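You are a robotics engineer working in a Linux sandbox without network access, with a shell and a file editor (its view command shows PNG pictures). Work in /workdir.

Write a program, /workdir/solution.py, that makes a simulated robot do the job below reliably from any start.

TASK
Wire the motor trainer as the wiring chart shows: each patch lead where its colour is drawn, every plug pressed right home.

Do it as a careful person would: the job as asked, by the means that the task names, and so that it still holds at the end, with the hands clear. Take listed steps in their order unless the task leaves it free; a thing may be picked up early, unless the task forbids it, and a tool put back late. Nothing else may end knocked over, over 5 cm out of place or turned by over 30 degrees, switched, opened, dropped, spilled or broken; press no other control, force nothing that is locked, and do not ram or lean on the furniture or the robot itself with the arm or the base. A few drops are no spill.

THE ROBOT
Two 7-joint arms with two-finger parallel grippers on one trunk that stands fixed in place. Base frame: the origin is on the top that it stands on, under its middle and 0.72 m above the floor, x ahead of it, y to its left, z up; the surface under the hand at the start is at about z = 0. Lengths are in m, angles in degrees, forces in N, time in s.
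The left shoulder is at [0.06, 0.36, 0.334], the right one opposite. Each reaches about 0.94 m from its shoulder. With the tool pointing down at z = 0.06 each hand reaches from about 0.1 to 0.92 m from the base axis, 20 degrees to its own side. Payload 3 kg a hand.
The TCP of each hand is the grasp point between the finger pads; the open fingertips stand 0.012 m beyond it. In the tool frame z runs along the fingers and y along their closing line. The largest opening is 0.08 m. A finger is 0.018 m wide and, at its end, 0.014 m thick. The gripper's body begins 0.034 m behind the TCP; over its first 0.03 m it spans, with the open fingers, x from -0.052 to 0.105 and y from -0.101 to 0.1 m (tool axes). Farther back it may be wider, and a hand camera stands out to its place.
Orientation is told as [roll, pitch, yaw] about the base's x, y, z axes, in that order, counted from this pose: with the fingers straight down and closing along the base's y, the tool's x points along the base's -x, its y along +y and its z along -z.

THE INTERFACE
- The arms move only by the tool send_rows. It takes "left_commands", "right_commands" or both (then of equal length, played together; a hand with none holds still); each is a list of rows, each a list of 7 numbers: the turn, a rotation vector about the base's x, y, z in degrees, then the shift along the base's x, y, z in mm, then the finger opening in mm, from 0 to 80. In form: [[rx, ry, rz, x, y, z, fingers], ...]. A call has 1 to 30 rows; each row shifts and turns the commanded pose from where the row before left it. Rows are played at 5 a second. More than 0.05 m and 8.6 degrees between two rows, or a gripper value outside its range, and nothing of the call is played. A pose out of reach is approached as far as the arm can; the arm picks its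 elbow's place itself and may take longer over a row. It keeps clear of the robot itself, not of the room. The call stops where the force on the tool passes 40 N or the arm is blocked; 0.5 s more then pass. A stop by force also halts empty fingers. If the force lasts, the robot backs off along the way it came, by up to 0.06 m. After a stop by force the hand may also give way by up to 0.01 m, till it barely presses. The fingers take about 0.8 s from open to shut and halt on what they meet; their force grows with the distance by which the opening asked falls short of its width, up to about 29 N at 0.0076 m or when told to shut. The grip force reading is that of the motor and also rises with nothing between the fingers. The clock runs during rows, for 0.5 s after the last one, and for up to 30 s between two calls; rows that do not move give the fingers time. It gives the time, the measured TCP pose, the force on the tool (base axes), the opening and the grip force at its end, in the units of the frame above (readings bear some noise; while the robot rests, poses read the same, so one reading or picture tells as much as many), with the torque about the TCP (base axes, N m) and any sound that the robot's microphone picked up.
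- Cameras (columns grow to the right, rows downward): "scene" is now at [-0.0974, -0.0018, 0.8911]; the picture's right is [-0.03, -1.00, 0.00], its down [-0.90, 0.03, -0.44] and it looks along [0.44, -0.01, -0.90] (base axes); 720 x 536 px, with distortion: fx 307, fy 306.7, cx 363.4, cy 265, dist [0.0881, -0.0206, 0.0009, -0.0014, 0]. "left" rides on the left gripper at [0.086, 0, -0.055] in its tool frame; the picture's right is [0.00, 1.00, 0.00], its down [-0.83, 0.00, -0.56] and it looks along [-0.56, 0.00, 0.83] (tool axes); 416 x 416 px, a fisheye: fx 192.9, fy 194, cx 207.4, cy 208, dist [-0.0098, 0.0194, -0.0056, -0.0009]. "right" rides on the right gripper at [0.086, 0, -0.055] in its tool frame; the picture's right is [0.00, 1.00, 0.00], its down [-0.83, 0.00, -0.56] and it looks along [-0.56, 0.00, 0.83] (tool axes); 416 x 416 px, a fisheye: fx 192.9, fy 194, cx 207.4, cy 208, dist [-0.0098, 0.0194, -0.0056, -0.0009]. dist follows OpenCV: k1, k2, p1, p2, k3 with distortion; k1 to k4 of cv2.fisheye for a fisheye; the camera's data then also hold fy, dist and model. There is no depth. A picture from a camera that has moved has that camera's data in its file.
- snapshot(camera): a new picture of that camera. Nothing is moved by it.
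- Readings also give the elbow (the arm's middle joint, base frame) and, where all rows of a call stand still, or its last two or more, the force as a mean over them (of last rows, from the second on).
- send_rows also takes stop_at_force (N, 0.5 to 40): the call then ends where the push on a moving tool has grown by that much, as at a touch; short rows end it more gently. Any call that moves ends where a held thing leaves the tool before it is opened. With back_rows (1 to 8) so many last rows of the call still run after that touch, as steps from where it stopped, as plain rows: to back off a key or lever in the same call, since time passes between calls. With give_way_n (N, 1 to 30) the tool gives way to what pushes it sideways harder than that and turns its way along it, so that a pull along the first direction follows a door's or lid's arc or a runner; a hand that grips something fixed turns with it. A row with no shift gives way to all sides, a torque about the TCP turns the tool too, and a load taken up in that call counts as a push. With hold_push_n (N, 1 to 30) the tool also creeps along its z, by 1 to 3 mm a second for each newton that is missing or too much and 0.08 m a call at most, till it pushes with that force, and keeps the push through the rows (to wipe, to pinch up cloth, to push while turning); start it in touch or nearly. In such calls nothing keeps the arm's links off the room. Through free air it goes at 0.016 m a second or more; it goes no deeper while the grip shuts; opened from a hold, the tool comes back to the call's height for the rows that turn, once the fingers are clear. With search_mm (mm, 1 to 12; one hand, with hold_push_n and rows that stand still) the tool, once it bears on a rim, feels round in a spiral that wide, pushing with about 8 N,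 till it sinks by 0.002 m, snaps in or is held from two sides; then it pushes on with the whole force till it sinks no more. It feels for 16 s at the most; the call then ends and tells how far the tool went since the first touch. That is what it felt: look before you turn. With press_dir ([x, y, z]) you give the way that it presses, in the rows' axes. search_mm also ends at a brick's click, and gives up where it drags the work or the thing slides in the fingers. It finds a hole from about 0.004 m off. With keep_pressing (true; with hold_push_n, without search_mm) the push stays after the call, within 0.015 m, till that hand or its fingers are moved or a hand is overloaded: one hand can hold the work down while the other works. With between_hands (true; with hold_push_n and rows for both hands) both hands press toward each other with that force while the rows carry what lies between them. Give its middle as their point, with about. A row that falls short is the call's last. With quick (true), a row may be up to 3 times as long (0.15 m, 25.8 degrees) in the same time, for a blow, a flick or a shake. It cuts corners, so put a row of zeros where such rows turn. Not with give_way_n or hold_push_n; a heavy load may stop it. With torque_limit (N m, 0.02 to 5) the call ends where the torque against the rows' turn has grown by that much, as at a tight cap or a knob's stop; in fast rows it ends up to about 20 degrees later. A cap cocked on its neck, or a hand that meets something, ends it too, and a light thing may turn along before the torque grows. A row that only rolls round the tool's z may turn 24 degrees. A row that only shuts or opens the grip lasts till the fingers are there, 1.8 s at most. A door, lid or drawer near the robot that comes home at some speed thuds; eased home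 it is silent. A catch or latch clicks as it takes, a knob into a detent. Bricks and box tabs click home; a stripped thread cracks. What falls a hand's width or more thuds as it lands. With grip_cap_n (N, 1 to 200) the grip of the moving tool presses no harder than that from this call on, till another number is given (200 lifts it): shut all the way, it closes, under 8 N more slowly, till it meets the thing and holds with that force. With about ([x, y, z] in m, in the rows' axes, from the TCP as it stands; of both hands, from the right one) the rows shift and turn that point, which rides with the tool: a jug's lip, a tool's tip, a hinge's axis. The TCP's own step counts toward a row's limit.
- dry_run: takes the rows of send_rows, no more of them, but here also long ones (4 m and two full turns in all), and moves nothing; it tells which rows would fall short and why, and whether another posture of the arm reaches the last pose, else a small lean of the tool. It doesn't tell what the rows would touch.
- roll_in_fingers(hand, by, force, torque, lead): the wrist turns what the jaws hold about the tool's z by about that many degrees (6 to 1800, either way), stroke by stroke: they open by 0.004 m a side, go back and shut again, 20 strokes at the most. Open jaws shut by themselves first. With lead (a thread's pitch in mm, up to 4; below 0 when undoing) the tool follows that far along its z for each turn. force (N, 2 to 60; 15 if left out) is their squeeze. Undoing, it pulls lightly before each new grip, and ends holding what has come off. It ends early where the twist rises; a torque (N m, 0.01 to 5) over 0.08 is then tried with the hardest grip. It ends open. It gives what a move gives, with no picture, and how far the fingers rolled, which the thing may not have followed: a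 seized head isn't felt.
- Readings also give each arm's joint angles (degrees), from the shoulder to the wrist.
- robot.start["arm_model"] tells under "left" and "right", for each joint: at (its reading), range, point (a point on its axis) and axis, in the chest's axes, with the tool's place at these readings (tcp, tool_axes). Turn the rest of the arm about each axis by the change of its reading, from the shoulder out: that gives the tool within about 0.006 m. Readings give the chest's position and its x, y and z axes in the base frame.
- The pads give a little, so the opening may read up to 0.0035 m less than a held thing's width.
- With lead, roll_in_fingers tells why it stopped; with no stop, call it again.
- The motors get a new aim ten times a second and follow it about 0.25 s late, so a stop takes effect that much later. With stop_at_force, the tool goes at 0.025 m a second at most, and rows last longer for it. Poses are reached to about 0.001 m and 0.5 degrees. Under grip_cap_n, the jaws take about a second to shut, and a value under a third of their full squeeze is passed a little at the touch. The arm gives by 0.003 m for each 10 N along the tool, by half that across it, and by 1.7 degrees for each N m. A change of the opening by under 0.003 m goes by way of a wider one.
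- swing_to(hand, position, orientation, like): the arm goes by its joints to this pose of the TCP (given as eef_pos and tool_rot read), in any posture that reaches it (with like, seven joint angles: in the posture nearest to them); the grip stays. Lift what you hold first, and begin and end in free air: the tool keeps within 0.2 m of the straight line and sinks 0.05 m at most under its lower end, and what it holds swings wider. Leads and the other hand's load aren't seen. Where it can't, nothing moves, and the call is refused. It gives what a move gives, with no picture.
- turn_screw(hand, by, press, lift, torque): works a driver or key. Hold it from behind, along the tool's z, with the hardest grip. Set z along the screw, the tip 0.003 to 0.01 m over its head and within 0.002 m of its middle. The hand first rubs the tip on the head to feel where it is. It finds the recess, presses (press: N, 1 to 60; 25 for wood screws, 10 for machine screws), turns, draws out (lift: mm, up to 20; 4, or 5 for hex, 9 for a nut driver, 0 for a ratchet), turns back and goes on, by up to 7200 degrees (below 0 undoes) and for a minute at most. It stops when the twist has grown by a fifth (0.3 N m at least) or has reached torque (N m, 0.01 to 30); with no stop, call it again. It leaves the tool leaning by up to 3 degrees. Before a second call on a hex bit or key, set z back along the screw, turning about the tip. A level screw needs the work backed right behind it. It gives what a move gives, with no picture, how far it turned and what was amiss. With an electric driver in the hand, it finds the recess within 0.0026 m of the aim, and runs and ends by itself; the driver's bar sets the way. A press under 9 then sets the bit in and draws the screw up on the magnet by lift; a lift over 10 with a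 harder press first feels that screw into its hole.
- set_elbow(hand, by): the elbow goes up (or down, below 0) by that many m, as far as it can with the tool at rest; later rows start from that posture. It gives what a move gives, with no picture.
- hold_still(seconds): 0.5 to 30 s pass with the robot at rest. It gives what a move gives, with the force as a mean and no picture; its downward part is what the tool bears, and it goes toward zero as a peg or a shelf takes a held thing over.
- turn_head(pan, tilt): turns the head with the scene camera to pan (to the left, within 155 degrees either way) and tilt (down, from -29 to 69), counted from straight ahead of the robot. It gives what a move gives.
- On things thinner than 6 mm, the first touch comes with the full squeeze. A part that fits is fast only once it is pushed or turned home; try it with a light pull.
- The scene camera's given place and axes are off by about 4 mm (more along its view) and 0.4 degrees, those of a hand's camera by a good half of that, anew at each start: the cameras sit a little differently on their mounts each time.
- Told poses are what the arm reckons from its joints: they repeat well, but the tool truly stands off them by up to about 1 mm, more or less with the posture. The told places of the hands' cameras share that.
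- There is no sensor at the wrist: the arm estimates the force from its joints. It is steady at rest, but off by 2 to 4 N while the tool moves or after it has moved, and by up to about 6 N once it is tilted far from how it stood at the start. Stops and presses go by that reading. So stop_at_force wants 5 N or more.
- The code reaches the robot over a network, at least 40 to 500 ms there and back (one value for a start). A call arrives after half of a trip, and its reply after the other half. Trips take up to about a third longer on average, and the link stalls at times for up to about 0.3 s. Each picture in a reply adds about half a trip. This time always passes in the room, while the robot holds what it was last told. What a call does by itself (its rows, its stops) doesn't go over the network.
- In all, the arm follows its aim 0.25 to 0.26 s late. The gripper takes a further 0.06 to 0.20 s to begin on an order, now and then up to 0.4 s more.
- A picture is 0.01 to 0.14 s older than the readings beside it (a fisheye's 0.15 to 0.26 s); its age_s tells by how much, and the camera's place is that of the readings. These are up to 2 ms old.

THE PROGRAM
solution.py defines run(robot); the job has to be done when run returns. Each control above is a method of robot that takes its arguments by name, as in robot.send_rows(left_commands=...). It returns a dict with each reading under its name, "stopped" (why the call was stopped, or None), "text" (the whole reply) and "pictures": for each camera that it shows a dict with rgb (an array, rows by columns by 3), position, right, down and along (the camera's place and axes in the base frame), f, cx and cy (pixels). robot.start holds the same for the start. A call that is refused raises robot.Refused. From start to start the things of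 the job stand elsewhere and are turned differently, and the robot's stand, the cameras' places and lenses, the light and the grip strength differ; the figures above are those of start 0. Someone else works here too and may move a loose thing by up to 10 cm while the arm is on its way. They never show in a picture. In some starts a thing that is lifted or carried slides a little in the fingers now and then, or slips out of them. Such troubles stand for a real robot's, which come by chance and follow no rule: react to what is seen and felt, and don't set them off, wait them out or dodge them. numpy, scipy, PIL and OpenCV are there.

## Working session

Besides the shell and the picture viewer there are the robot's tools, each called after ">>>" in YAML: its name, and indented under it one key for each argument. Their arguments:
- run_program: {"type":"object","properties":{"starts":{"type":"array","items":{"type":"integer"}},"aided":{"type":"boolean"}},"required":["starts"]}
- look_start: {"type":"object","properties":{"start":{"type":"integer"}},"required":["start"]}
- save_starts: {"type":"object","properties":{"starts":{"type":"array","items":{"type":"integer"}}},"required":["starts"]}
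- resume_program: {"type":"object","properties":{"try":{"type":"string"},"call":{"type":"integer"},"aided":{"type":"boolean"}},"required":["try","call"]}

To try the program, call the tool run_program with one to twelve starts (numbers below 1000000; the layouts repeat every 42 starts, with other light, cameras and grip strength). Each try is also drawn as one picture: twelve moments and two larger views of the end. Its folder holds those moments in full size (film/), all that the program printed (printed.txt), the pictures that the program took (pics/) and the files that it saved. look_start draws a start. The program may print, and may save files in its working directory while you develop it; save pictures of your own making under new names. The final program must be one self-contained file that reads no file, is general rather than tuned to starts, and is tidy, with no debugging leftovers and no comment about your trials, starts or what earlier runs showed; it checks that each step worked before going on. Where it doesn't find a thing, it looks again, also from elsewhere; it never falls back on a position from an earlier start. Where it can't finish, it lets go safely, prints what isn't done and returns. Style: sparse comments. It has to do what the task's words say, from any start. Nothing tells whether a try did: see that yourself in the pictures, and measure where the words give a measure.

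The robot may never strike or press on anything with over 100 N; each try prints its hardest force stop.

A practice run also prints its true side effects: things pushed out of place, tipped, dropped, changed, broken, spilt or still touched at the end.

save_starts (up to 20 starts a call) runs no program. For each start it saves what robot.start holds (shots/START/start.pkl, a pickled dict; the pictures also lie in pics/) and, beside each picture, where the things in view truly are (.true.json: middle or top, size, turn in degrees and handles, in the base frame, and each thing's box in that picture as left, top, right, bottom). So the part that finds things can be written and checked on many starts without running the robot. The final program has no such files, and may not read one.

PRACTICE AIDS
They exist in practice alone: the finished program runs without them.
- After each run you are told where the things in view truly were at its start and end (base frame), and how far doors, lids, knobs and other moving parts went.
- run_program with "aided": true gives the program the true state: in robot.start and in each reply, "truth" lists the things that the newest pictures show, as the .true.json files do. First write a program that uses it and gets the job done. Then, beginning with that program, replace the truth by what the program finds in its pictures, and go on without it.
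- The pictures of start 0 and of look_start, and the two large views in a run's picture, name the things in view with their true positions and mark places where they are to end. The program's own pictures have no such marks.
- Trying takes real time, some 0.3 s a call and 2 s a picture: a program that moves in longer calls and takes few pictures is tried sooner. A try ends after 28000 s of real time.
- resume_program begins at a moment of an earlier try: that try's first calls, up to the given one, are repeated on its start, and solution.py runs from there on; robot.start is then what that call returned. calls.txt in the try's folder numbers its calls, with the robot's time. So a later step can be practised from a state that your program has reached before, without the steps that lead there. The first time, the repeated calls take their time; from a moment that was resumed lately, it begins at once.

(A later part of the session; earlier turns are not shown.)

```bash
cd /workdir && cat src/b_vision.py
```

```text
def ramp(x, low, high):
    return np.clip((x - low) / (high - low), 0, 1)


def climb(score, x, spread, rounds=12, n=120):
    """Maximises a score that takes many guesses at once."""
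    rng = np.random.default_rng(1)
    x, spread = np.array(x, float), np.array(spread, float)
    shape, best = np.diag(spread), x
    for _ in range(rounds):
        guesses = x + rng.normal(size=(n, len(x))) @ shape
        guesses[0], guesses[1] = x, best
        values = score(guesses)
        top = guesses[np.argsort(-values)[:n // 8]]
        best, value = top[0], values.max()
        steps = top - x
        cover = 0.3 * shape.T @ shape + 0.7 * steps.T @ steps / len(top) + np.diag(0.01 * spread + 1e-9) ** 2
        x, shape = top.mean(0), np.linalg.cholesky(cover).T
    return best, value


def box_depth(origin, rays, low, high):
    """How far rays go until they enter a box, and through which pair of faces."""
    rays = np.where(np.abs(rays) < 1e-6, 1e-6, rays)
    a, b = (np.asarray(low) - origin) / rays, (np.asarray(high) - origin) / rays
    enter, leave = np.minimum(a, b), np.maximum(a, b).min(-1)
    depth = enter.max(-1)
    return np.where((depth < leave) & (depth > 0), depth, np.inf), enter.argmax(-1)


class Camera:
    """What is learnt about one camera: how it sits on its mount and what it shows as white."""

    def __init__(self):
        self.mount = np.zeros(6)
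        self.white = np.ones(3)
        self.grid = None


class View:
    """A picture with its geometry. `robot` holds the spheres of the arms when it was taken."""

    def __init__(self, picture, camera, robot):
        self.picture, self.camera, self.robot = picture, camera, robot
        self.rgb = picture["rgb"].astype(np.float32)
        self.fisheye = picture.get("model") == "fisheye"
        self.f = np.array([picture["f"], picture.get("fy", picture["f"])])
        self.centre = np.array([picture["cx"], picture["cy"]])
        self.dist = np.array(picture.get("dist", [0] * 5), float)
        self.maps, self.depth, self.dark, self.printed = {}, None, None, None
        self.place(camera.mount)

    def place(self, mount):
        axes = np.array([self.picture[k] for k in ("right", "down", "along")])
        self.position = self.picture["position"] + mount[:3] @ axes
        self.axes = Rotation.from_rotvec(mount[3:]).as_matrix().T @ axes
        return self

    def bend(self, q):
        d = self.dist
        if self.fisheye:
            r = norm(q[..., :2]) + 1e-12
            t = np.arctan2(r, q[..., 2])
            s = t * t
            return q[..., :2] * (t * (1 + s * (d[0] + s * (d[1] + s * (d[2] + s * d[3])))) / r)[..., None]
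        a, b = np.moveaxis(q[..., :2] / np.maximum(q[..., 2:], 1e-3), -1, 0)
        s = a * a + b * b
        m = np.minimum(s, 3)
        k = 1 + m * (d[0] + m * (d[1] + m * d[4]))
        return np.stack([a * k + 2 * d[2] * a * b + d[3] * (s + 2 * a * a),
                         b * k + 2 * d[3] * a * b + d[2] * (s + 2 * b * b)], -1)

    def project(self, P):
        return self.bend((P - self.position) @ self.axes.T) * self.f + self.centre

    def local_rays(self, uv):
        want = (np.asarray(uv, float) - self.centre) / self.f
        guess = want
        for _ in range(6):
            r = norm(guess)[..., None] + 1e-12
            q = np.concatenate([guess * np.sin(r) / r, np.cos(r)] if self.fisheye else [guess, 1 + 0 * r], -1)
            guess = guess + want - self.bend(q)
        return unit(q)

    def rays(self, uv):
        return self.local_rays(uv) @ self.axes

    def read(self, image, P):
        uv = np.clip(self.project(P), -5, 2000).astype(np.float32)
        flat = uv.reshape(-1, 2)
        padded = np.resize(flat, (len(flat) // 256 + 1, 256, 2))
        values = cv2.remap(image, padded[..., 0], padded[..., 1], cv2.INTER_LINEAR)
        return values.reshape(-1, *image.shape[2:])[:len(flat)].reshape(*uv.shape[:-1], *image.shape[2:])

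    def blot(self, image, centres, radii, values):
        """Paints balls into an image."""
        ring = np.radians(np.arange(0, 360, 20))
        for centre, radius, value in zip(*np.broadcast_arrays(np.arange(len(centres)), radii, values)):
            way = centres[centre] - self.position
            away = norm(way)
            if away > 1.1 * radius and way @ self.axes[2] > away * (0.05 if self.fisheye else 0.3):
                a, b = frame(way, self.axes[0] + 0.3 * self.axes[1]).T[:2]
                rim = np.cos(ring)[:, None] * a + np.sin(ring)[:, None] * b
                rim = centres[centre] + rim * radius / np.sqrt(1 - (radius / away) ** 2)
                outline = np.clip(self.project(rim), -3000, 3000).round().astype(np.int32)
                cv2.fillConvexPoly(image, outline, float(value))

    def survey(self, room):
        """Works out for each pixel how far off the known things are, and where they are dark or printed."""
        height, width = self.rgb.shape[:2]
        if self.camera.grid is None:
            pixels = np.stack(np.meshgrid(np.arange(width), np.arange(height)), -1)
            self.camera.grid = self.local_rays(pixels).astype(np.float32)
        rays = self.camera.grid[::2, ::2] @ self.axes
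        board, dark = np.full(rays.shape[:2], np.inf), np.zeros(rays.shape[:2], bool)
        if room.chart is not None:
            foot, axes = room.chart_frame()
            half = CHART_WIDTH / 2
            board = box_depth((self.position - foot) @ axes, rays @ axes,
                              (0.008, -half, -0.02), (CHART_HEIGHT, half, -0.003))[0]
        depth = np.minimum(board, 9)
        if room.trainer is not None:
            origin, local = room.in_trainer_frame(self.position), rays @ turn(Z, room.trainer[2])
            low, high = TRAINER_HALF * [-1, -1, 0], TRAINER_HALF
            depth = np.minimum(depth, box_depth(origin, local, low, high)[0])
            reach, face = box_depth(origin, local, low - 0.0015, high + 0.0015)
            dark = np.isfinite(reach) & (face != 2)
        self.depth, self.dark, self.printed = (
            cv2.resize(a.astype(np.float32), (width, height), interpolation=cv2.INTER_NEAREST)
            for a in (depth, dark, board == depth))
        if room.trainer is not None:
            self.blot(self.dark, room.on_trainer(LAYOUT), 0.0075, 1)
        centres, radii = self.robot
        away = norm(centres - self.position)
        order = np.argsort(-away)
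        self.blot(self.depth, centres[order], radii[order], away[order])
        self.dark[self.depth < cv2.resize(depth, (width, height), interpolation=cv2.INTER_NEAREST) - 0.001] = 1
        if self.fisheye:
            self.depth[self.camera.grid[..., 2] < 0.49] = 0
        self.maps = {}
        return self

    def sees(self, P, slack=0.002):
        return self.read(self.depth, P) > norm(P - self.position) - slack

    def shade(self):
        if "shade" not in self.maps:
            rgb = self.rgb / self.camera.white.astype(np.float32)
            value = rgb.max(2)
            a, b = rgb[..., 0] - (rgb[..., 1] + rgb[..., 2]) / 2, 0.866 * (rgb[..., 1] - rgb[..., 2])
            bright = np.percentile(value[self.depth > 0][::7], 85)
            self.maps["shade"] = np.degrees(np.arctan2(b, a)), np.hypot(a, b) / (value + 8), value / bright
        return self.maps["shade"]

    def likeness(self, colour):
        """From -1 to 1: how much each pixel has that colour. 0 where the picture cannot tell."""
        if colour not in self.maps:
            hue, saturation, value = self.shade()
            if colour == "black":
                ground = cv2.morphologyEx(value, cv2.MORPH_CLOSE, np.ones((29, 29), np.uint8)) + 0.01
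                like = ramp(value / np.minimum(ground, 0.75), 0.8, 0.42) * ramp(saturation, 0.4, 0.26)
                like = np.minimum(like, 1 - 0.5 * self.dark)
            else:
                centre, full = HUES[colour]
                off = (hue - centre + 180) % 360 - 180
                below, above = {"red": (25, 11), "orange": (11, 12), "yellow": (13, 25)}.get(colour, (25, 25))
                like = ramp(off, -below - 3, 3 - below) * ramp(off, above + 3, above - 3)
                like *= ramp(saturation, 0.22 if colour == "blue" else 0.1, 0.9 * full) * ramp(value, 0.12, 0.22)
            self.maps[colour] = (2 * like - 1).astype(np.float32)
        return self.maps[colour]


def flat_grid(xs, ys, z):
    return np.stack(np.meshgrid(xs, ys, [z], indexing="ij"), -1)[:, :, 0]


def place_layout(pose):
    return np.c_[LAYOUT, np.zeros(len(LAYOUT))] @ turn(Z, pose[2]).T + [pose[0], pose[1], RING_TOP]


def find_trainer(view):
    """The pose (x, y, yaw) at which the twelve sockets fall on dark spots, or None."""
    step, pad = 0.002, 70
    xs, ys = np.arange(0.1, 0.68, step), np.arange(-0.35, 0.38, step)
    grey = np.log(view.read(view.rgb, flat_grid(xs, ys, RING_TOP)).max(2) + 10)
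    spots = cv2.morphologyEx(grey, cv2.MORPH_BLACKHAT, np.ones((13, 13), np.uint8))
    spots = cv2.GaussianBlur(spots, (0, 0), 2.0) - cv2.GaussianBlur(spots, (0, 0), 5.0)
    spots = np.pad(np.sqrt(np.clip(spots, 0, 0.25)), pad)
    best, pose = 2.6, None
    for yaw in np.arange(-36, 36.1, 1.5):
        offsets = np.round(place_layout((0, 0, yaw))[:, :2] / step).astype(int) + pad
        total = sum(spots[i:i + len(xs), j:j + len(ys)] for i, j in offsets)
        i, j = np.unravel_index(total.argmax(), total.shape)
        if total[i, j] > best:
            best, pose = total[i, j], np.array([xs[i], ys[j], yaw])
    return pose


def find_socket(view, near):
    """The middle of the dark ring next to `near`, or None if it is not seen whole."""
    steps = np.arange(-30, 31) * 0.0004
    patch = flat_grid(steps, steps, 0)
    radius, grey = norm(patch), view.rgb.max(2)
    for turns in range(5):
        values = view.read(grey, near + patch)
        light = np.percentile(values, 80) + 1
        weight = np.maximum(ramp(values, 0.8 * light, 0.5 * light), (radius < 0.004) * (turns > 1))
        weight = weight * (radius < (0.011 if turns < 2 else 0.0083)) + 1e-9
        near = near + (patch * weight[..., None]).sum((0, 1)) / weight.sum()
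    whole = 6.3 < np.sqrt(weight.sum() * 0.16 / np.pi) < 7.6 and view.sees(near + patch[::10, ::10] * 0.6, 0.02).all()
    return near if whole else None


def calibrate(views, trainer):
    """Finds the mount of the views' camera and the trainer's pose. Returns the pose, or None."""
    camera = views[0].camera
    x = np.r_[camera.mount, trainer]
    for _ in range(2):
        seen = []
        for view in views:
            view.place(x[:6])
            found = [(i, find_socket(view, P)) for i, P in enumerate(place_layout(x[6:]))]
            seen += [(view, [i for i, P in found if P is not None],
                      view.project(np.reshape([P for _, P in found if P is not None], (-1, 3))))]
        if sum(len(which) >= 5 for _, which, _ in seen) < min(3, len(views)):
            return None

        def errors(x):
            sockets = place_layout(x[6:])
            pixels = [(view.place(x[:6]).project(sockets[which]) - uv).ravel() for view, which, uv in seen]
            return np.concatenate(pixels + [0.3 * x[:3] / 0.004, 0.3 * x[3:6] / 0.008])

        fit = least_squares(errors, x, loss="soft_l1", f_scale=0.3, x_scale=[0.001] * 8 + [0.3])
        x = fit.x
    if np.median(np.abs(fit.fun)) > 0.6:
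        return None
    camera.mount = x[:6]
    for view in views:
        view.place(camera.mount)
    return x[6:]


def learn_white(view, room):
    face = room.on_trainer(flat_grid(np.linspace(-0.07, 0.05, 20), np.linspace(-0.1, 0.1, 20), 0)[..., :2])
    white = np.median(view.read(view.rgb, face).reshape(-1, 3), 0) + 1
    view.camera.white = white / white.mean()


def chart_dots(poses):
    """The twelve dots for each chart pose (x, y, yaw)."""
    up = CHART_MIDDLE + CHART_SCALE * LAYOUT[:, 0]
    lean, yaw = np.radians(CHART_LEAN), np.radians(poses[:, 2:])
    back, left = up * np.sin(lean), CHART_SCALE * LAYOUT[:, 1]
    return np.stack([poses[:, :1] + back * np.cos(yaw) - left * np.sin(yaw),
                     poses[:, 1:2] + back * np.sin(yaw) + left * np.cos(yaw), up * np.cos(lean) + 0 * yaw], -1)


def find_chart(view):
    """The pose at which the chart's dots fall on spots of ink, or None."""
    size = 0.0085 * view.f[0] / norm(view.position - [0.55, 0, 0.14])
    ink = -np.log((view.rgb / view.camera.white).min(2) + 20).astype(np.float32)
    spots = cv2.GaussianBlur(ink, (0, 0), 0.7 * size) - cv2.GaussianBlur(ink, (0, 0), 1.6 * size)
    spots = np.sqrt(np.clip(spots, 0, 0.25))

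    def score(poses):
        return view.read(spots, chart_dots(poses)).mean(1)

    poses = np.stack(np.meshgrid(np.arange(0.38, 0.64, 0.007), np.arange(-0.2, 0.3, 0.007),
                                 np.arange(-36, 37, 4.0)), -1).reshape(-1, 3)
    starts = poses[np.argsort(-score(poses))[:3]]
    pose, value = max((climb(score, start, (0.004, 0.004, 2)) for start in starts), key=lambda fit: fit[1])
    return pose if value > 0.28 else None


def read_chart(view, pose):
    """The two sockets of each colour, or None if the dots are not plain to see."""
    dots = chart_dots(pose[None])[0]
    around = np.array([(0, 0, 0), (0, 1, 0), (0, -1, 0), (0.5, 0, 0.87), (-0.5, 0, -0.87)]) * 0.002
    likeness = np.array([view.read(view.likeness(c), dots[:, None] + around).mean(1) for c in COLOURS])
    slots, chosen = linear_sum_assignment(-np.repeat(likeness, 2, 0))
    if (likeness[slots // 2, chosen] <= likeness.max(0)[chosen] - 1e-6).any() or likeness.max(0).min() < -0.4:
        return None
    return {colour: [NAMES[j] for j in chosen[2 * i:2 * i + 2]] for i, colour in enumerate(COLOURS)}


def plug_outline():
    """Points on a plug's outline: along, across, rim bulge, outward (across, along), weight."""
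    rows = [(a, s * RADIUS, 0, s, 0, 0.46 / 12) for a in np.linspace(-0.002, 0.002 - BODY, 6) for s in (-1, 1)]
    for angle in np.radians([30, 55, 125, 150]):
        rows += [(0, RADIUS * np.cos(angle), RADIUS * np.sin(angle), 0.5 * np.cos(angle), 1, 0.34 / 4)]
    rows += [(-BODY - a, s * 0.003, 0, s, 0, 0.2 / 4) for a in (0.0045, 0.007) for s in (-1, 1)]
    return np.array(rows).T


OUTLINE = plug_outline()


def plug_evidence(clues, F, U, blur=0.0):
    """How well plugs with faces F and pins along U fit the clues (pairs of a view and a likeness).

    Gives the sum of the evidence and the most that it could be for what is in sight.
    """
    along, across, bulge, out_across, out_along, weight = (a[:, None] for a in OUTLINE)
    spine = F[:, None] + along * U[:, None]
    total, most = 0, 0
    for view, like in clues:
        sight = spine - view.position
        pixel = norm(sight)[..., None] / view.f[0]
        sight = unit(sight)
        side = unit(np.cross(U[:, None], sight))
        ahead = np.cross(sight, side)
        end_on = np.abs((sight * U[:, None]).sum(2, keepdims=True))
        edge = spine + across * side + bulge * end_on * ahead
        step = np.maximum(blur, np.clip(1.3 * pixel, 0.0009, 0.003)) * (out_across * side + out_along * ahead)
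        core = spine + 0.4 * across * side - 0.002 * out_along * ahead
        inner, outer, core = view.read(like, np.stack([edge - step, edge + step, core]))
        seen = view.sees(edge) * weight[:, 0] * np.minimum(0.0014 / pixel[..., 0], 1)
        total = total + (seen * (0.4 * (inner - outer) + 0.3 * core - 0.1 - 0.5 * end_on[..., 0] ** 8)).sum(1)
        most = most + seen.sum(1)
    return total, most


def cord_evidence(clues, F, U):
    """From -1 to 1: whether a cord leaves the rear end rather than the pin."""
    total, most = 0, 1e-6
    for view, like in clues:
        side = unit(np.cross(U, F - view.position))[:, None]
        for along, sign in ((-0.040, 1), (-0.046, 1), (0.012, -1), (0.021, -1)):
            P = (F + along * U)[:, None] + side * np.linspace(-1, 1, 5)[:, None] * (0.003 if sign > 0 else 0.002)
            seen = view.sees(P[:, 2])
            total, most = total + sign * seen * view.read(like, P).max(1), most + seen
    return total / most


def tilted(u, angles):
    """Directions turned from u sideways and upward by small angles (radians)."""
    up, side = frame(u, Z if abs(u[2]) < 0.9 else X).T[:2]
    return unit(u + angles[:, :1] * side + angles[:, 1:] * up)


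class Plug:
    def __init__(self, face, pin, score=0.0):
        self.face, self.pin, self.score = face, pin, score

    def at(self, along):
        return self.face + np.multiply.outer(along, self.pin)

    @property
    def middle(self):
        return self.at(-BODY / 2)


def resting(room, F, U):
    """Favours plugs that lie on the table or the trainer, and forbids plugs inside them."""
    ends = F[:, None] + np.array([PIN, 0, -BODY])[:, None] * U[:, None]
    over = np.minimum(ends[..., 2], room.trainer_distance(ends))
    over = over - np.array([0.002, RADIUS, RADIUS]) * np.sqrt(1.0001 - U[:, 2:] ** 2)
    lowest = over.min(1)
    return np.minimum(lowest, 0) * 60 - 0.1 * ramp(lowest, 0, 0.008) - 0.1 * ramp(np.abs(U[:, 2]), 0, 0.5)


def fit_plug(clues, plug, room):
    def unpack(x):
        U = tilted(plug.pin, x[:, 3:])
        return plug.middle + x[:, :3] + U * BODY / 2, U

    def score(x, blur):
        return plug_evidence(clues, *unpack(x), blur)[0] + resting(room, *unpack(x))

    x, _ = climb(lambda x: score(x, 0.002), np.zeros(5), [0.002] * 3 + [0.15] * 2, 5, 80)
    x, _ = climb(lambda x: score(x, 0), x, [0.001] * 3 + [0.08] * 2, 7, 80)
    F, U = unpack(x[None])
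    total, most = plug_evidence(clues, F, U)
    score = total / np.maximum(most + 0.1, 0.8) + resting(room, F, U) + 0.15 * (cord_evidence(clues, F, U) - 0.7)
    return Plug(F[0], U[0], float(score[0]))


def thick_spots(clues, room, within, heights):
    """Points at these heights where the colour is as thick as a plug's body."""
    seeds = []
    for view, like in clues:
        row, column = np.nonzero((like > 0.3) & (view.depth > 0.07))
        rays = view.camera.grid[row, column] @ view.axes
        rays = rays[rays[:, 2] < -0.15]
        P = view.position + rays[:, None] * ((heights - view.position[2]) / rays[:, 2:])[..., None]
        seeds.append(P[view.sees(P)])
    P = np.concatenate(seeds)
    P = P[np.unique(np.round(P / 0.003), axis=0, return_index=True)[1]]
    P = P[within(P) & (room.distance(P) > 0.002)]
    ring = np.exp(2j * np.pi * np.arange(8) / 8)
    star = np.r_[0, 0.003 * ring[::2], 0.012 * ring][:, None]
    total, most = np.zeros(len(P)), 0.3 if len(heights) < 3 else 1.0
    for view, like in clues:
        side = unit(np.cross(P - view.position, view.axes[1]))
        up = unit(np.cross(P - view.position, side))
        values = view.read(like, P[:, None] + star.real * side[:, None] + star.imag * up[:, None])
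        seen = view.sees(P)
        total, most = total + seen * (values[:, :5].mean(1) - np.maximum(values[:, 5:].mean(1) + 0.3, 0)), most + seen
    thick, picked = total / most, []
    while len(picked) < 40 and len(P) and thick.max() > 0.1:
        picked.append(P[thick.argmax()])
        thick[norm(P - picked[-1]) < 0.007] = -9
    return picked


def find_plugs(views, colour, room, within, count=2, known=()):
    """Loose plugs of a colour other than the known ones. `within` tells for points whether to look there."""
    clues = [(view, np.minimum(view.likeness(colour), 1 - view.printed)) for view in views]

    def explain(plug):
        for view, like in clues:
            blank = np.zeros_like(like)
            view.blot(blank, plug.at(np.linspace(-0.003, -BODY, 8)), 0.0065, 1)
            like[blank > 0] = np.minimum(like[blank > 0], 0)

    for plug in known:
        explain(plug)
    level = [turn(Z, yaw) @ X for yaw in range(0, 360, 12)]
    steep = [turn(Z, yaw) @ turn(Y, dip) @ X for dip, step in ((0, 20), (30, 24), (-30, 24), (60, 45))
             for yaw in range(0, 360, step)] + [-Z]
    searches = [(np.array([RADIUS, SOCKET_TOP + RADIUS]), level, 0.55)]
    if len(views) > 1:
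        searches.append((np.arange(0.008, 0.12, 0.004), steep, 0.45))
    plugs = []
    for heights, ways, enough in searches:
        spots = thick_spots(clues, room, within, heights) if len(plugs) < count else []
        if not spots:
            continue
        U = np.tile(ways, (len(spots) * 3, 1))
        F = np.repeat(spots * 3, len(ways), 0) + U * np.repeat([0.009, 0.014, 0.019], len(U) // 3)[:, None]
        total, most = plug_evidence(clues, F, U, 0.0025)
        value = total / (most + 0.3) + np.maximum(resting(room, F, U), -0.25) + 0.1 * cord_evidence(clues, F, U)
        middles, fits = F - U * BODY / 2, []
        while len(fits) < 2 * count + 2 and value.max() > 0.15:
            i = value.argmax()
            fits.append(fit_plug(clues, Plug(F[i], U[i]), room))
            for middle, pin in ((middles[i], U[i]), (fits[-1].middle, fits[-1].pin)):
                value[(norm(middles - middle) < 0.012) & (U @ pin > -0.3)] = -9
        for plug in sorted(fits, key=lambda p: -p.score):
            total, most = plug_evidence(clues, plug.face[None], plug.pin[None])
            if len(plugs) < count and min(plug.score, total[0] / (most[0] + 1e-6) + 0.1) > enough:
                plugs.append(plug)
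                explain(plug)
    return plugs


def find_cord(views, colour, room, rng):
    """Straight pieces of cord that lie on the table or the trainer, as stand-ins for plugs."""
    P = flat_grid(np.arange(0.1, 0.62, 0.002), np.arange(-0.42, 0.48, 0.002), 0.002).reshape(-1, 3)
    P[room.trainer_distance(P) < 0, 2] += SOCKET_TOP
    seen = np.array([view.sees(P) for view in views])
    likeness = np.array([view.read(np.minimum(view.likeness(colour), -view.printed + 1), P) for view in views])
    P = P[(seen.sum(0) > 1) & (np.where(seen, likeness, 1).min(0) > 0.05)]
    pieces = []
    for point in rng.permutation(P)[:200]:
        near = P[norm(P - point) < 0.013]
        middle = near.mean(0)
        if len(near) > 10 and len(pieces) < 24 and all(norm(middle - piece.at(0.012)) > 0.012 for piece in pieces):
            sizes, axes = np.linalg.eigh(np.cov(near.T))
            if sizes[1] < 0.002 ** 2 and sizes[2] > 0.006 ** 2:
                pieces += [Plug(middle + 0.0025 * Z - 0.012 * way, way) for way in (axes[:, 2], -axes[:, 2])]
    return pieces
```

```bash
cd /workdir && cat src/c_motion.py && cat dev.py
```

```text
class Mover:
    """Plans and plays the arms' moves and keeps the latest readings."""

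    def __init__(self, robot):
        self.robot = robot
        self.now = robot.start
        self.arms = {h: Arm(robot.start, h) for h in HANDS}
        self.room = Room([arm.points[0] for arm in self.arms.values()])
        self.opening = {h: min(self.gap(h), 0.079) for h in HANDS}
        self.aim = {h: self.pose(h) for h in HANDS}
        self.barred = {h: [] for h in HANDS}
        self.popped = False
        self.rng = np.random.default_rng(0)

    def pose(self, hand):
        return np.array(self.now[hand + "_eef_pos"]), from_rpy(self.now[hand + "_tool_rot"])

    def joints(self, hand):
        return np.radians(self.now[hand + "_joint angles"])

    def gap(self, hand):
        return self.now[hand + "_finger_gap"]

    def force(self, hand):
        return np.array(self.now.get(hand + "_mean force", self.now[hand + "_ft_force"]))

    def take_in(self, reply):
        self.now = reply
        self.popped |= any("heard" in line and "pop" in line for line in reply["text"].splitlines())

    def clearance(self, hand, Q, gap=None, other=None, meeting=False, skip=None):
        """Free space round the arm at postures Q. The fingers count with 1 cm more than they have."""
        gap = self.opening[hand] if gap is None else gap
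        P, r = self.arms[hand].spheres(Q, gap)
        d = np.minimum(self.room.distance(P[:, :-2], skip), P[:, :-2, 2]) - r[:-2]
        d[:, :N_HAND] += 0.01 * FINGERS
        d[:, N_HAND:] -= 0.008
        d = np.minimum(d, self.room.reserve(P[:, :-2]) - r[:-2])
        own = norm(P[:, :N_HAND + 2, None] - P[:, None, -4:]) - r[:N_HAND + 2, None] - r[-4:] - 0.008
        free = np.minimum(d.min(1), own.min((1, 2)))
        for marks in self.barred[hand]:
            free = np.where(norm(P[:, MARKS] - marks).max(1) < 0.018, np.minimum(free, 0), free)
        if other is False:
            return free
        other = self.joints(OTHER[hand]) if other is None else other
        P2, r2 = self.arms[OTHER[hand]].spheres(np.atleast_2d(other), self.opening[OTHER[hand]])
        square = (P * P).sum(2)[:, :, None] + (P2 * P2).sum(2)[:, None] - 2 * P @ np.swapaxes(P2, 1, 2)
        between = np.sqrt(np.abs(square)) - r[:, None] - r2 - 0.016
        if meeting:
            between[:, :N_HAND, :N_HAND] = 1
        return np.minimum(free, between.min((1, 2)))

    def postures(self, hand, poses, near=None, **around):
        """The best posture for each pose, with its cost (infinite where there is none)."""
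        arm = self.arms[hand]
        near = self.joints(hand) if near is None else near
        seeds = np.vstack([near, arm.seeds])
        n, k = len(poses), len(seeds)
        p = np.repeat([pose[0] for pose in poses], k, 0)
        R = np.repeat([pose[1] for pose in poses], k, 0)
        Q, margin = arm.ik(p, R, np.tile(seeds, (n, 1)))
        cost = np.full(n * k, np.inf)
        ok = np.flatnonzero((margin > 3) & (np.abs(Q[:, 2]) < 1.7))
        if len(ok):
            free = self.clearance(hand, Q[ok], **around)
            ease = arm.awkwardness(Q[ok]) + 0.15 * norm(Q[ok] - near) + np.maximum(0.02 - free, 0) * 60
            cost[ok] = np.where(free > 0.003, ease, np.inf)
        best = cost.reshape(n, k).argmin(1) + k * np.arange(n)
        return Q[best], cost[best]

    def follow(self, hand, q, p, R):
        """The posture that a short straight move from q to (p, R) ends in, or None."""
        Q, margin = self.arms[hand].ik(p[None], R[None], q[None], steps=10, relax=False)
        return Q[0] if margin[0] > 2 and np.abs(Q[0] - q).max() < 1.3 else None

    def trace(self, hand, q, poses):
        """The postures that straight moves from q lead to, pose after pose, or None."""
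        path = [q]
        for pose in poses:
            path.append(self.follow(hand, path[-1], *pose))
            if path[-1] is None:
                return None

    def lead_in(self, hand, poses, near, **around):
        """A posture at the first pose from which straight moves lead freely through the others, or None."""
        (q,), (cost,) = self.postures(hand, poses[:1], near, **around)
        path = self.trace(hand, q, poses[1:]) if np.isfinite(cost) else None
        return q if path is not None and self.clearance(hand, path, **around).min() > 0.003 else None

    def way_is_free(self, hand, by, **around):
        """Whether the arm can make a straight move without coming nearer to things than is safe."""
        p, R = self.aim[hand]
        path = self.trace(hand, self.joints(hand), [(p + t * by, R) for t in (0.3, 0.6, 1)])
        if path is None:
            return False
        free = self.clearance(hand, path, **around)
        return free.min() > min(free[0] - 0.002, 0.008)

    def rise(self, hand, height):
        """Goes straight up to a height, or as near to it as the arm can."""
        for by in np.arange(height - self.aim[hand][0][2], 0.005, -0.04):
            if self.way_is_free(hand, by * Z):
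                self.shift(hand, by * Z, step=0.03)
                return

    def route(self, hand, goal, floor=0.0, anchor=None, reach=CORD, direct=True, **around):
        """Postures to swing through, keeping the TCP over `floor` and within `reach` of `anchor`."""
        arm, start = self.arms[hand], self.joints(hand)
        t = np.linspace(0, 1, 13)[:, None]
        fade = np.clip(1 - 3 * t[:, 0], 0, 1)
        lack = 0.015 - np.minimum(self.clearance(hand, np.array([start, goal]), **around) - 0.004, 0.015)
        ends = arm.fk(np.array([start, goal]))[0]
        low = np.minimum(ends[:, 2] - 0.005, floor)
        far = None if anchor is None else np.maximum(norm(ends - anchor) + 0.003, reach).max()

        def passable(A, B, first=False, last=False):
            A, B = np.broadcast_arrays(np.atleast_2d(A), np.atleast_2d(B))
            Q = A[:, None] * (1 - t) + B[:, None] * t
            tcp = arm.fk(Q.reshape(-1, 7))[0].reshape(len(A), len(t), 3)
            straight = tcp[:, :1] * (1 - t) + tcp[:, -1:] * t
            lowest = np.minimum(low[0] if first else floor, low[1] if last else floor)
            ok = tcp[..., 2].min(1) >= np.maximum(lowest, straight[..., 2].min(1) - 0.04)
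            ok &= norm(tcp - straight).max(1) < 0.17
            if far is not None:
                ok &= norm(tcp - anchor).max(1) <= far
            if ok.any():
                free = self.clearance(hand, Q[ok].reshape(-1, 7), **around).reshape(-1, len(t))
                ok[ok] = (free >= 0.015 - first * fade * lack[0] - last * fade[::-1] * lack[1]).all(1)
            return ok

        if direct and passable(start, goal, True, True)[0]:
            return [goal]
        for spread in (0.04, 0.08, 0.12, 0.04, 0.16, 0.2):
            share = np.clip(self.rng.uniform(-0.15, 1.15, (70, 1)), 0, 1)
            Q = start * (1 - share) + goal * share
            p = ends[0] * (1 - share) + ends[1] * share
            p = p + self.rng.normal(size=p.shape) * spread * 0.6 + Z * spread * (1 if far is None else 0.3)
            vias, margin = arm.ik(p, arm.fk(Q)[1], Q, steps=12, relax=False)
            vias = vias[margin > 5]
            if not len(vias):
                continue
            A, B = vias[passable(start, vias, first=True)], vias[passable(vias, goal, last=True)]
            hop = norm(A[:, None] - B)
            length = norm(A - start)[:, None] + hop + (hop > 0) + norm(B - goal)
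            i, j = np.unravel_index(np.argsort(length, None)[:60], length.shape)
            for k in np.flatnonzero(passable(A[i], B[j]))[:1] if len(i) else ():
                return [A[i[k]], goal] if hop[i[k], j[k]] == 0 else [A[i[k]], B[j[k]], goal]
        return None

    def hop(self, hand, q):
        p, R = (a[0] for a in self.arms[hand].fk(q[None])[:2])
        angles = Rotation.from_matrix(R @ DOWN).as_euler("xyz", degrees=True)
        try:
            self.take_in(self.robot.swing_to(hand=hand, position=p.tolist(), orientation=angles.tolist(),
                                             like=np.degrees(q).tolist()))
        except self.robot.Refused:
            self.bar(hand, p, R)
            return False
        self.aim[hand] = (p, R)
        self.check_arrival(hand)
        return True

    def swing(self, hand, goal, **limits):
        for direct in (True, False, False):
            path = self.route(hand, goal, direct=direct, **limits)
            if path and all(self.hop(hand, q) for q in path):
                return
        raise Trouble(f"no free way for the {hand} arm")

    def bar(self, hand, p, R):
        """Keeps later plans away from a pose that the arm could not reach."""
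        self.barred[hand].append(p + hand_spheres(0)[MARKS, :3] @ R.T)

    def check_arrival(self, hand, slack=0.006):
        (p, R), (aim_p, aim_R) = self.pose(hand), self.aim[hand]
        if self.now["stopped"] or norm(p - aim_p) > slack or angle_between(R, aim_R) > 3:
            self.aim[hand] = (p, R)
            self.bar(hand, aim_p, aim_R)
            raise Trouble(f"the {hand} arm did not get where it was sent")

    def send(self, hand, rows, **options):
        rows = [[float(v) for v in row] for row in rows]
        try:
            self.take_in(self.robot.send_rows(**{hand + "_commands": rows}, **options))
        except self.robot.Refused as refusal:
            raise Trouble(str(refusal))
        self.opening[hand] = rows[-1][6] / 1000
        return self.now["stopped"]

    def line(self, hand, p, R=None, gap=None, step=0.025, rest=0, **options):
        """Moves straight. With a force stop among the options, tells whether it touched."""
        p0, R0 = self.aim[hand]
        R = R0 if R is None else R
        gap = 1000 * (self.opening[hand] if gap is None else gap)
        spin = Rotation.from_matrix(R @ R0.T).as_rotvec(degrees=True)
        n = int(np.ceil(max(norm(p - p0) / step, norm(spin) / 7, 1)))
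        rows = [[*spin / n, *(p - p0) * 1000 / n, gap]] * n + [[0] * 6 + [gap]] * rest
        for i in range(0, len(rows), 30):
            if self.send(hand, rows[i:i + 30], **options):
                break
        self.aim[hand] = (p, R)
        if "stop_at_force" in options and self.now["stopped"]:
            way = unit(p - p0)
            self.aim[hand] = (p0 + way * ((self.pose(hand)[0] - p0) @ way), R)
            return True
        self.check_arrival(hand, 0.012 if "stop_at_force" in options else 0.006)
        return False

    def through(self, hand, points, step):
        """Moves through points without stopping at them."""
        rows, (p, R) = [], self.aim[hand]
        for point in points:
            n = int(norm(point - p) / step) + 1
            rows += [[0, 0, 0, *(point - p) * 1000 / n, 1000 * self.opening[hand]]] * n
            p = point
        for i in range(0, len(rows), 30):
            if self.send(hand, rows[i:i + 30]):
                break
        self.aim[hand] = (p, R)
        self.check_arrival(hand)

    def shift(self, hand, by, **options):
        return self.line(hand, self.aim[hand][0] + by, **options)

    def settle(self, hand):
        self.send(hand, [[0] * 6 + [1000 * self.opening[hand]]])

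    def grip(self, hand, gap, **options):
        self.send(hand, [[0] * 6 + [1000 * gap]] * 2, **options)
        return self.gap(hand)


class Spy:
    """Development only: logs every call."""
    def __init__(self, robot):
        self.r = robot; self.start = robot.start; self.Refused = robot.Refused
        self.log = []; self.last = robot.start; self.n = 0; self.job = None; self.states = {}
        self.out = open('trace.txt', 'w')
        import time; self.time = time; self.t0 = time.time()
    def note(self, *a):
        with np.printoptions(precision=4, suppress=True, linewidth=300, legacy='1.25'):
            print('[%d %.0fs %.0fr]' % (self.n, self.last.get('clock', 0), self.time.time() - self.t0), *a, file=self.out); self.out.flush()
    def keep(self):
        import pickle, zlib
        def plain(v):
            if isinstance(v, (Plug, Room, Arm, Camera)): return ('@', type(v).__name__, {k: plain(x) for k, x in v.__dict__.items() if k != 'grid'})
            if isinstance(v, dict): return {k: plain(x) for k, x in v.items() if k not in ('pictures', 'truth')}
            if isinstance(v, list): return [plain(x) for x in v]
            return v
        self.states[self.n] = zlib.compress(pickle.dumps({k: plain(v) for k, v in self.job.__dict__.items() if k not in ('robot', 'views')}))
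    def __getattr__(self, name):
        def call(**k):
            import sys
            f = sys._getframe(1); names = []
            while f and f.f_code.co_name not in ('run', 'work'): names.append(f.f_code.co_name); f = f.f_back
            tag = '>'.join(n for n in names[::-1] if n not in ('seat_plug', 'look', 'send', 'look_from', 'shift', '_seat', 'wire', 'attempt', '_study', 'hop'))
            try: r = getattr(self.r, name)(**k)
            except self.Refused as e:
                self.keep(); self.note('REFUSED', name, tag, str(e)[:300], k if name == 'swing_to' else ''); raise
            self.n += 1
            if name == 'snapshot':
                self.keep()
                self.log.append((tag, k['camera'], dict(pictures=r['pictures'], n=self.n)))
                self.note('snap', len(self.log) - 1, k['camera'], tag)
            else:
                self.last = r
                h = k.get('hand') or ('left' if 'left_commands' in k else 'right')
                heard = [l for l in r['text'].split('\n') if 'heard' in l]
                self.note('   ', tag, h[0], r[h + '_eef_pos'], [round(a) for a in r[h + '_tool_rot']], 'F', r[h + '_ft_force'], 'gap', r[h + '_finger_gap'], *heard, (r['stopped'] or '')[:90], *[l[:200] for l in r['text'].split('\n') if 'short' in l or 'reach' in l])
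            return r
        return call
    def save(self):
        import pickle
        self.keep()
        pickle.dump(self.log, open('log.pkl', 'wb')); pickle.dump(self.states, open('states.pkl', 'wb'))


def revive(blob):
    import pickle, zlib
    def back(v):
        if isinstance(v, tuple) and len(v) == 3 and isinstance(v[0], str) and v[0] == '@':
            o = globals()[v[1]].__new__(globals()[v[1]]); o.__dict__.update(back(v[2]))
            if v[1] == 'Camera': o.grid = None
            return o
        if isinstance(v, dict): return {k: back(x) for k, x in v.items()}
        if isinstance(v, list): return [back(x) for x in v]
        return v
    d = back(pickle.loads(zlib.decompress(blob)))
    class R: start = dict(d['now'], arm_model=None)
    job = Job.__new__(Job)
    real = Mover.__init__; Mover.__init__ = lambda s, r: None
    Job.__init__(job, None); Mover.__init__ = real
    job.barred = {h: [] for h in HANDS}; job.popped = False; job.__dict__.update(d); job.views = []
    return job


RESUME = None
LIMIT = 999
CLOSE = False
FORCE = None
class Stop(BaseException): pass
_study0 = Job.study
def _study(self):
    _study0(self)
    if CLOSE:
        for a in COLOURS:
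            for b in self.crossing(a):
                if a < b:
                    near = cv2.dilate(self.strewn[a].astype(np.uint8), np.ones((5, 5), np.uint8)) > 0
                    with suppress(Trouble, ValueError):
                        note('CROSS', a, b, TABLE[near & self.strewn[b]].mean(0))
                        self.look_from(*self.viewpoint(TABLE[near & self.strewn[b]].mean(0), away=0.13))
Job.study = _study
_seat0 = Job.seat_plug
def _seat(self, *a, **k):
    global LIMIT, FORCE
    LIMIT -= 1
    if LIMIT < 0: raise Stop()
    if isinstance(self.robot, Spy): self.robot.keep(); note('=====', *a)
    if FORCE:
        f, FORCE = FORCE, None
        return f(self)
    return _seat0(self, *a, **k)
Job.seat_plug = _seat
_trouble = Trouble.__init__
def _tr(self, *a):
    _trouble(self, *a)
    if 'SPY' in globals(): SPY.note('TROUBLE', *a); SPY.states.setdefault(SPY.n, None) or SPY.keep()
Trouble.__init__ = _tr
def run(robot):
    global note, SPY
    SPY = spy = Spy(robot); note = spy.note
    try:
        if RESUME:
            import base64
            spy.job = job = revive(base64.b64decode(RESUME[1])); job.robot = spy; spy.n = RESUME[0]
            job.study = lambda: None
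            job.study = type('S', (), {'__call__': lambda s: job.__dict__.pop('study')})()
        else: spy.job = job = Job(spy)
        job.work()
    except Stop: pass
    except Exception:
        import traceback; spy.note(traceback.format_exc()); print(traceback.format_exc()[-300:])
    spy.save()
```

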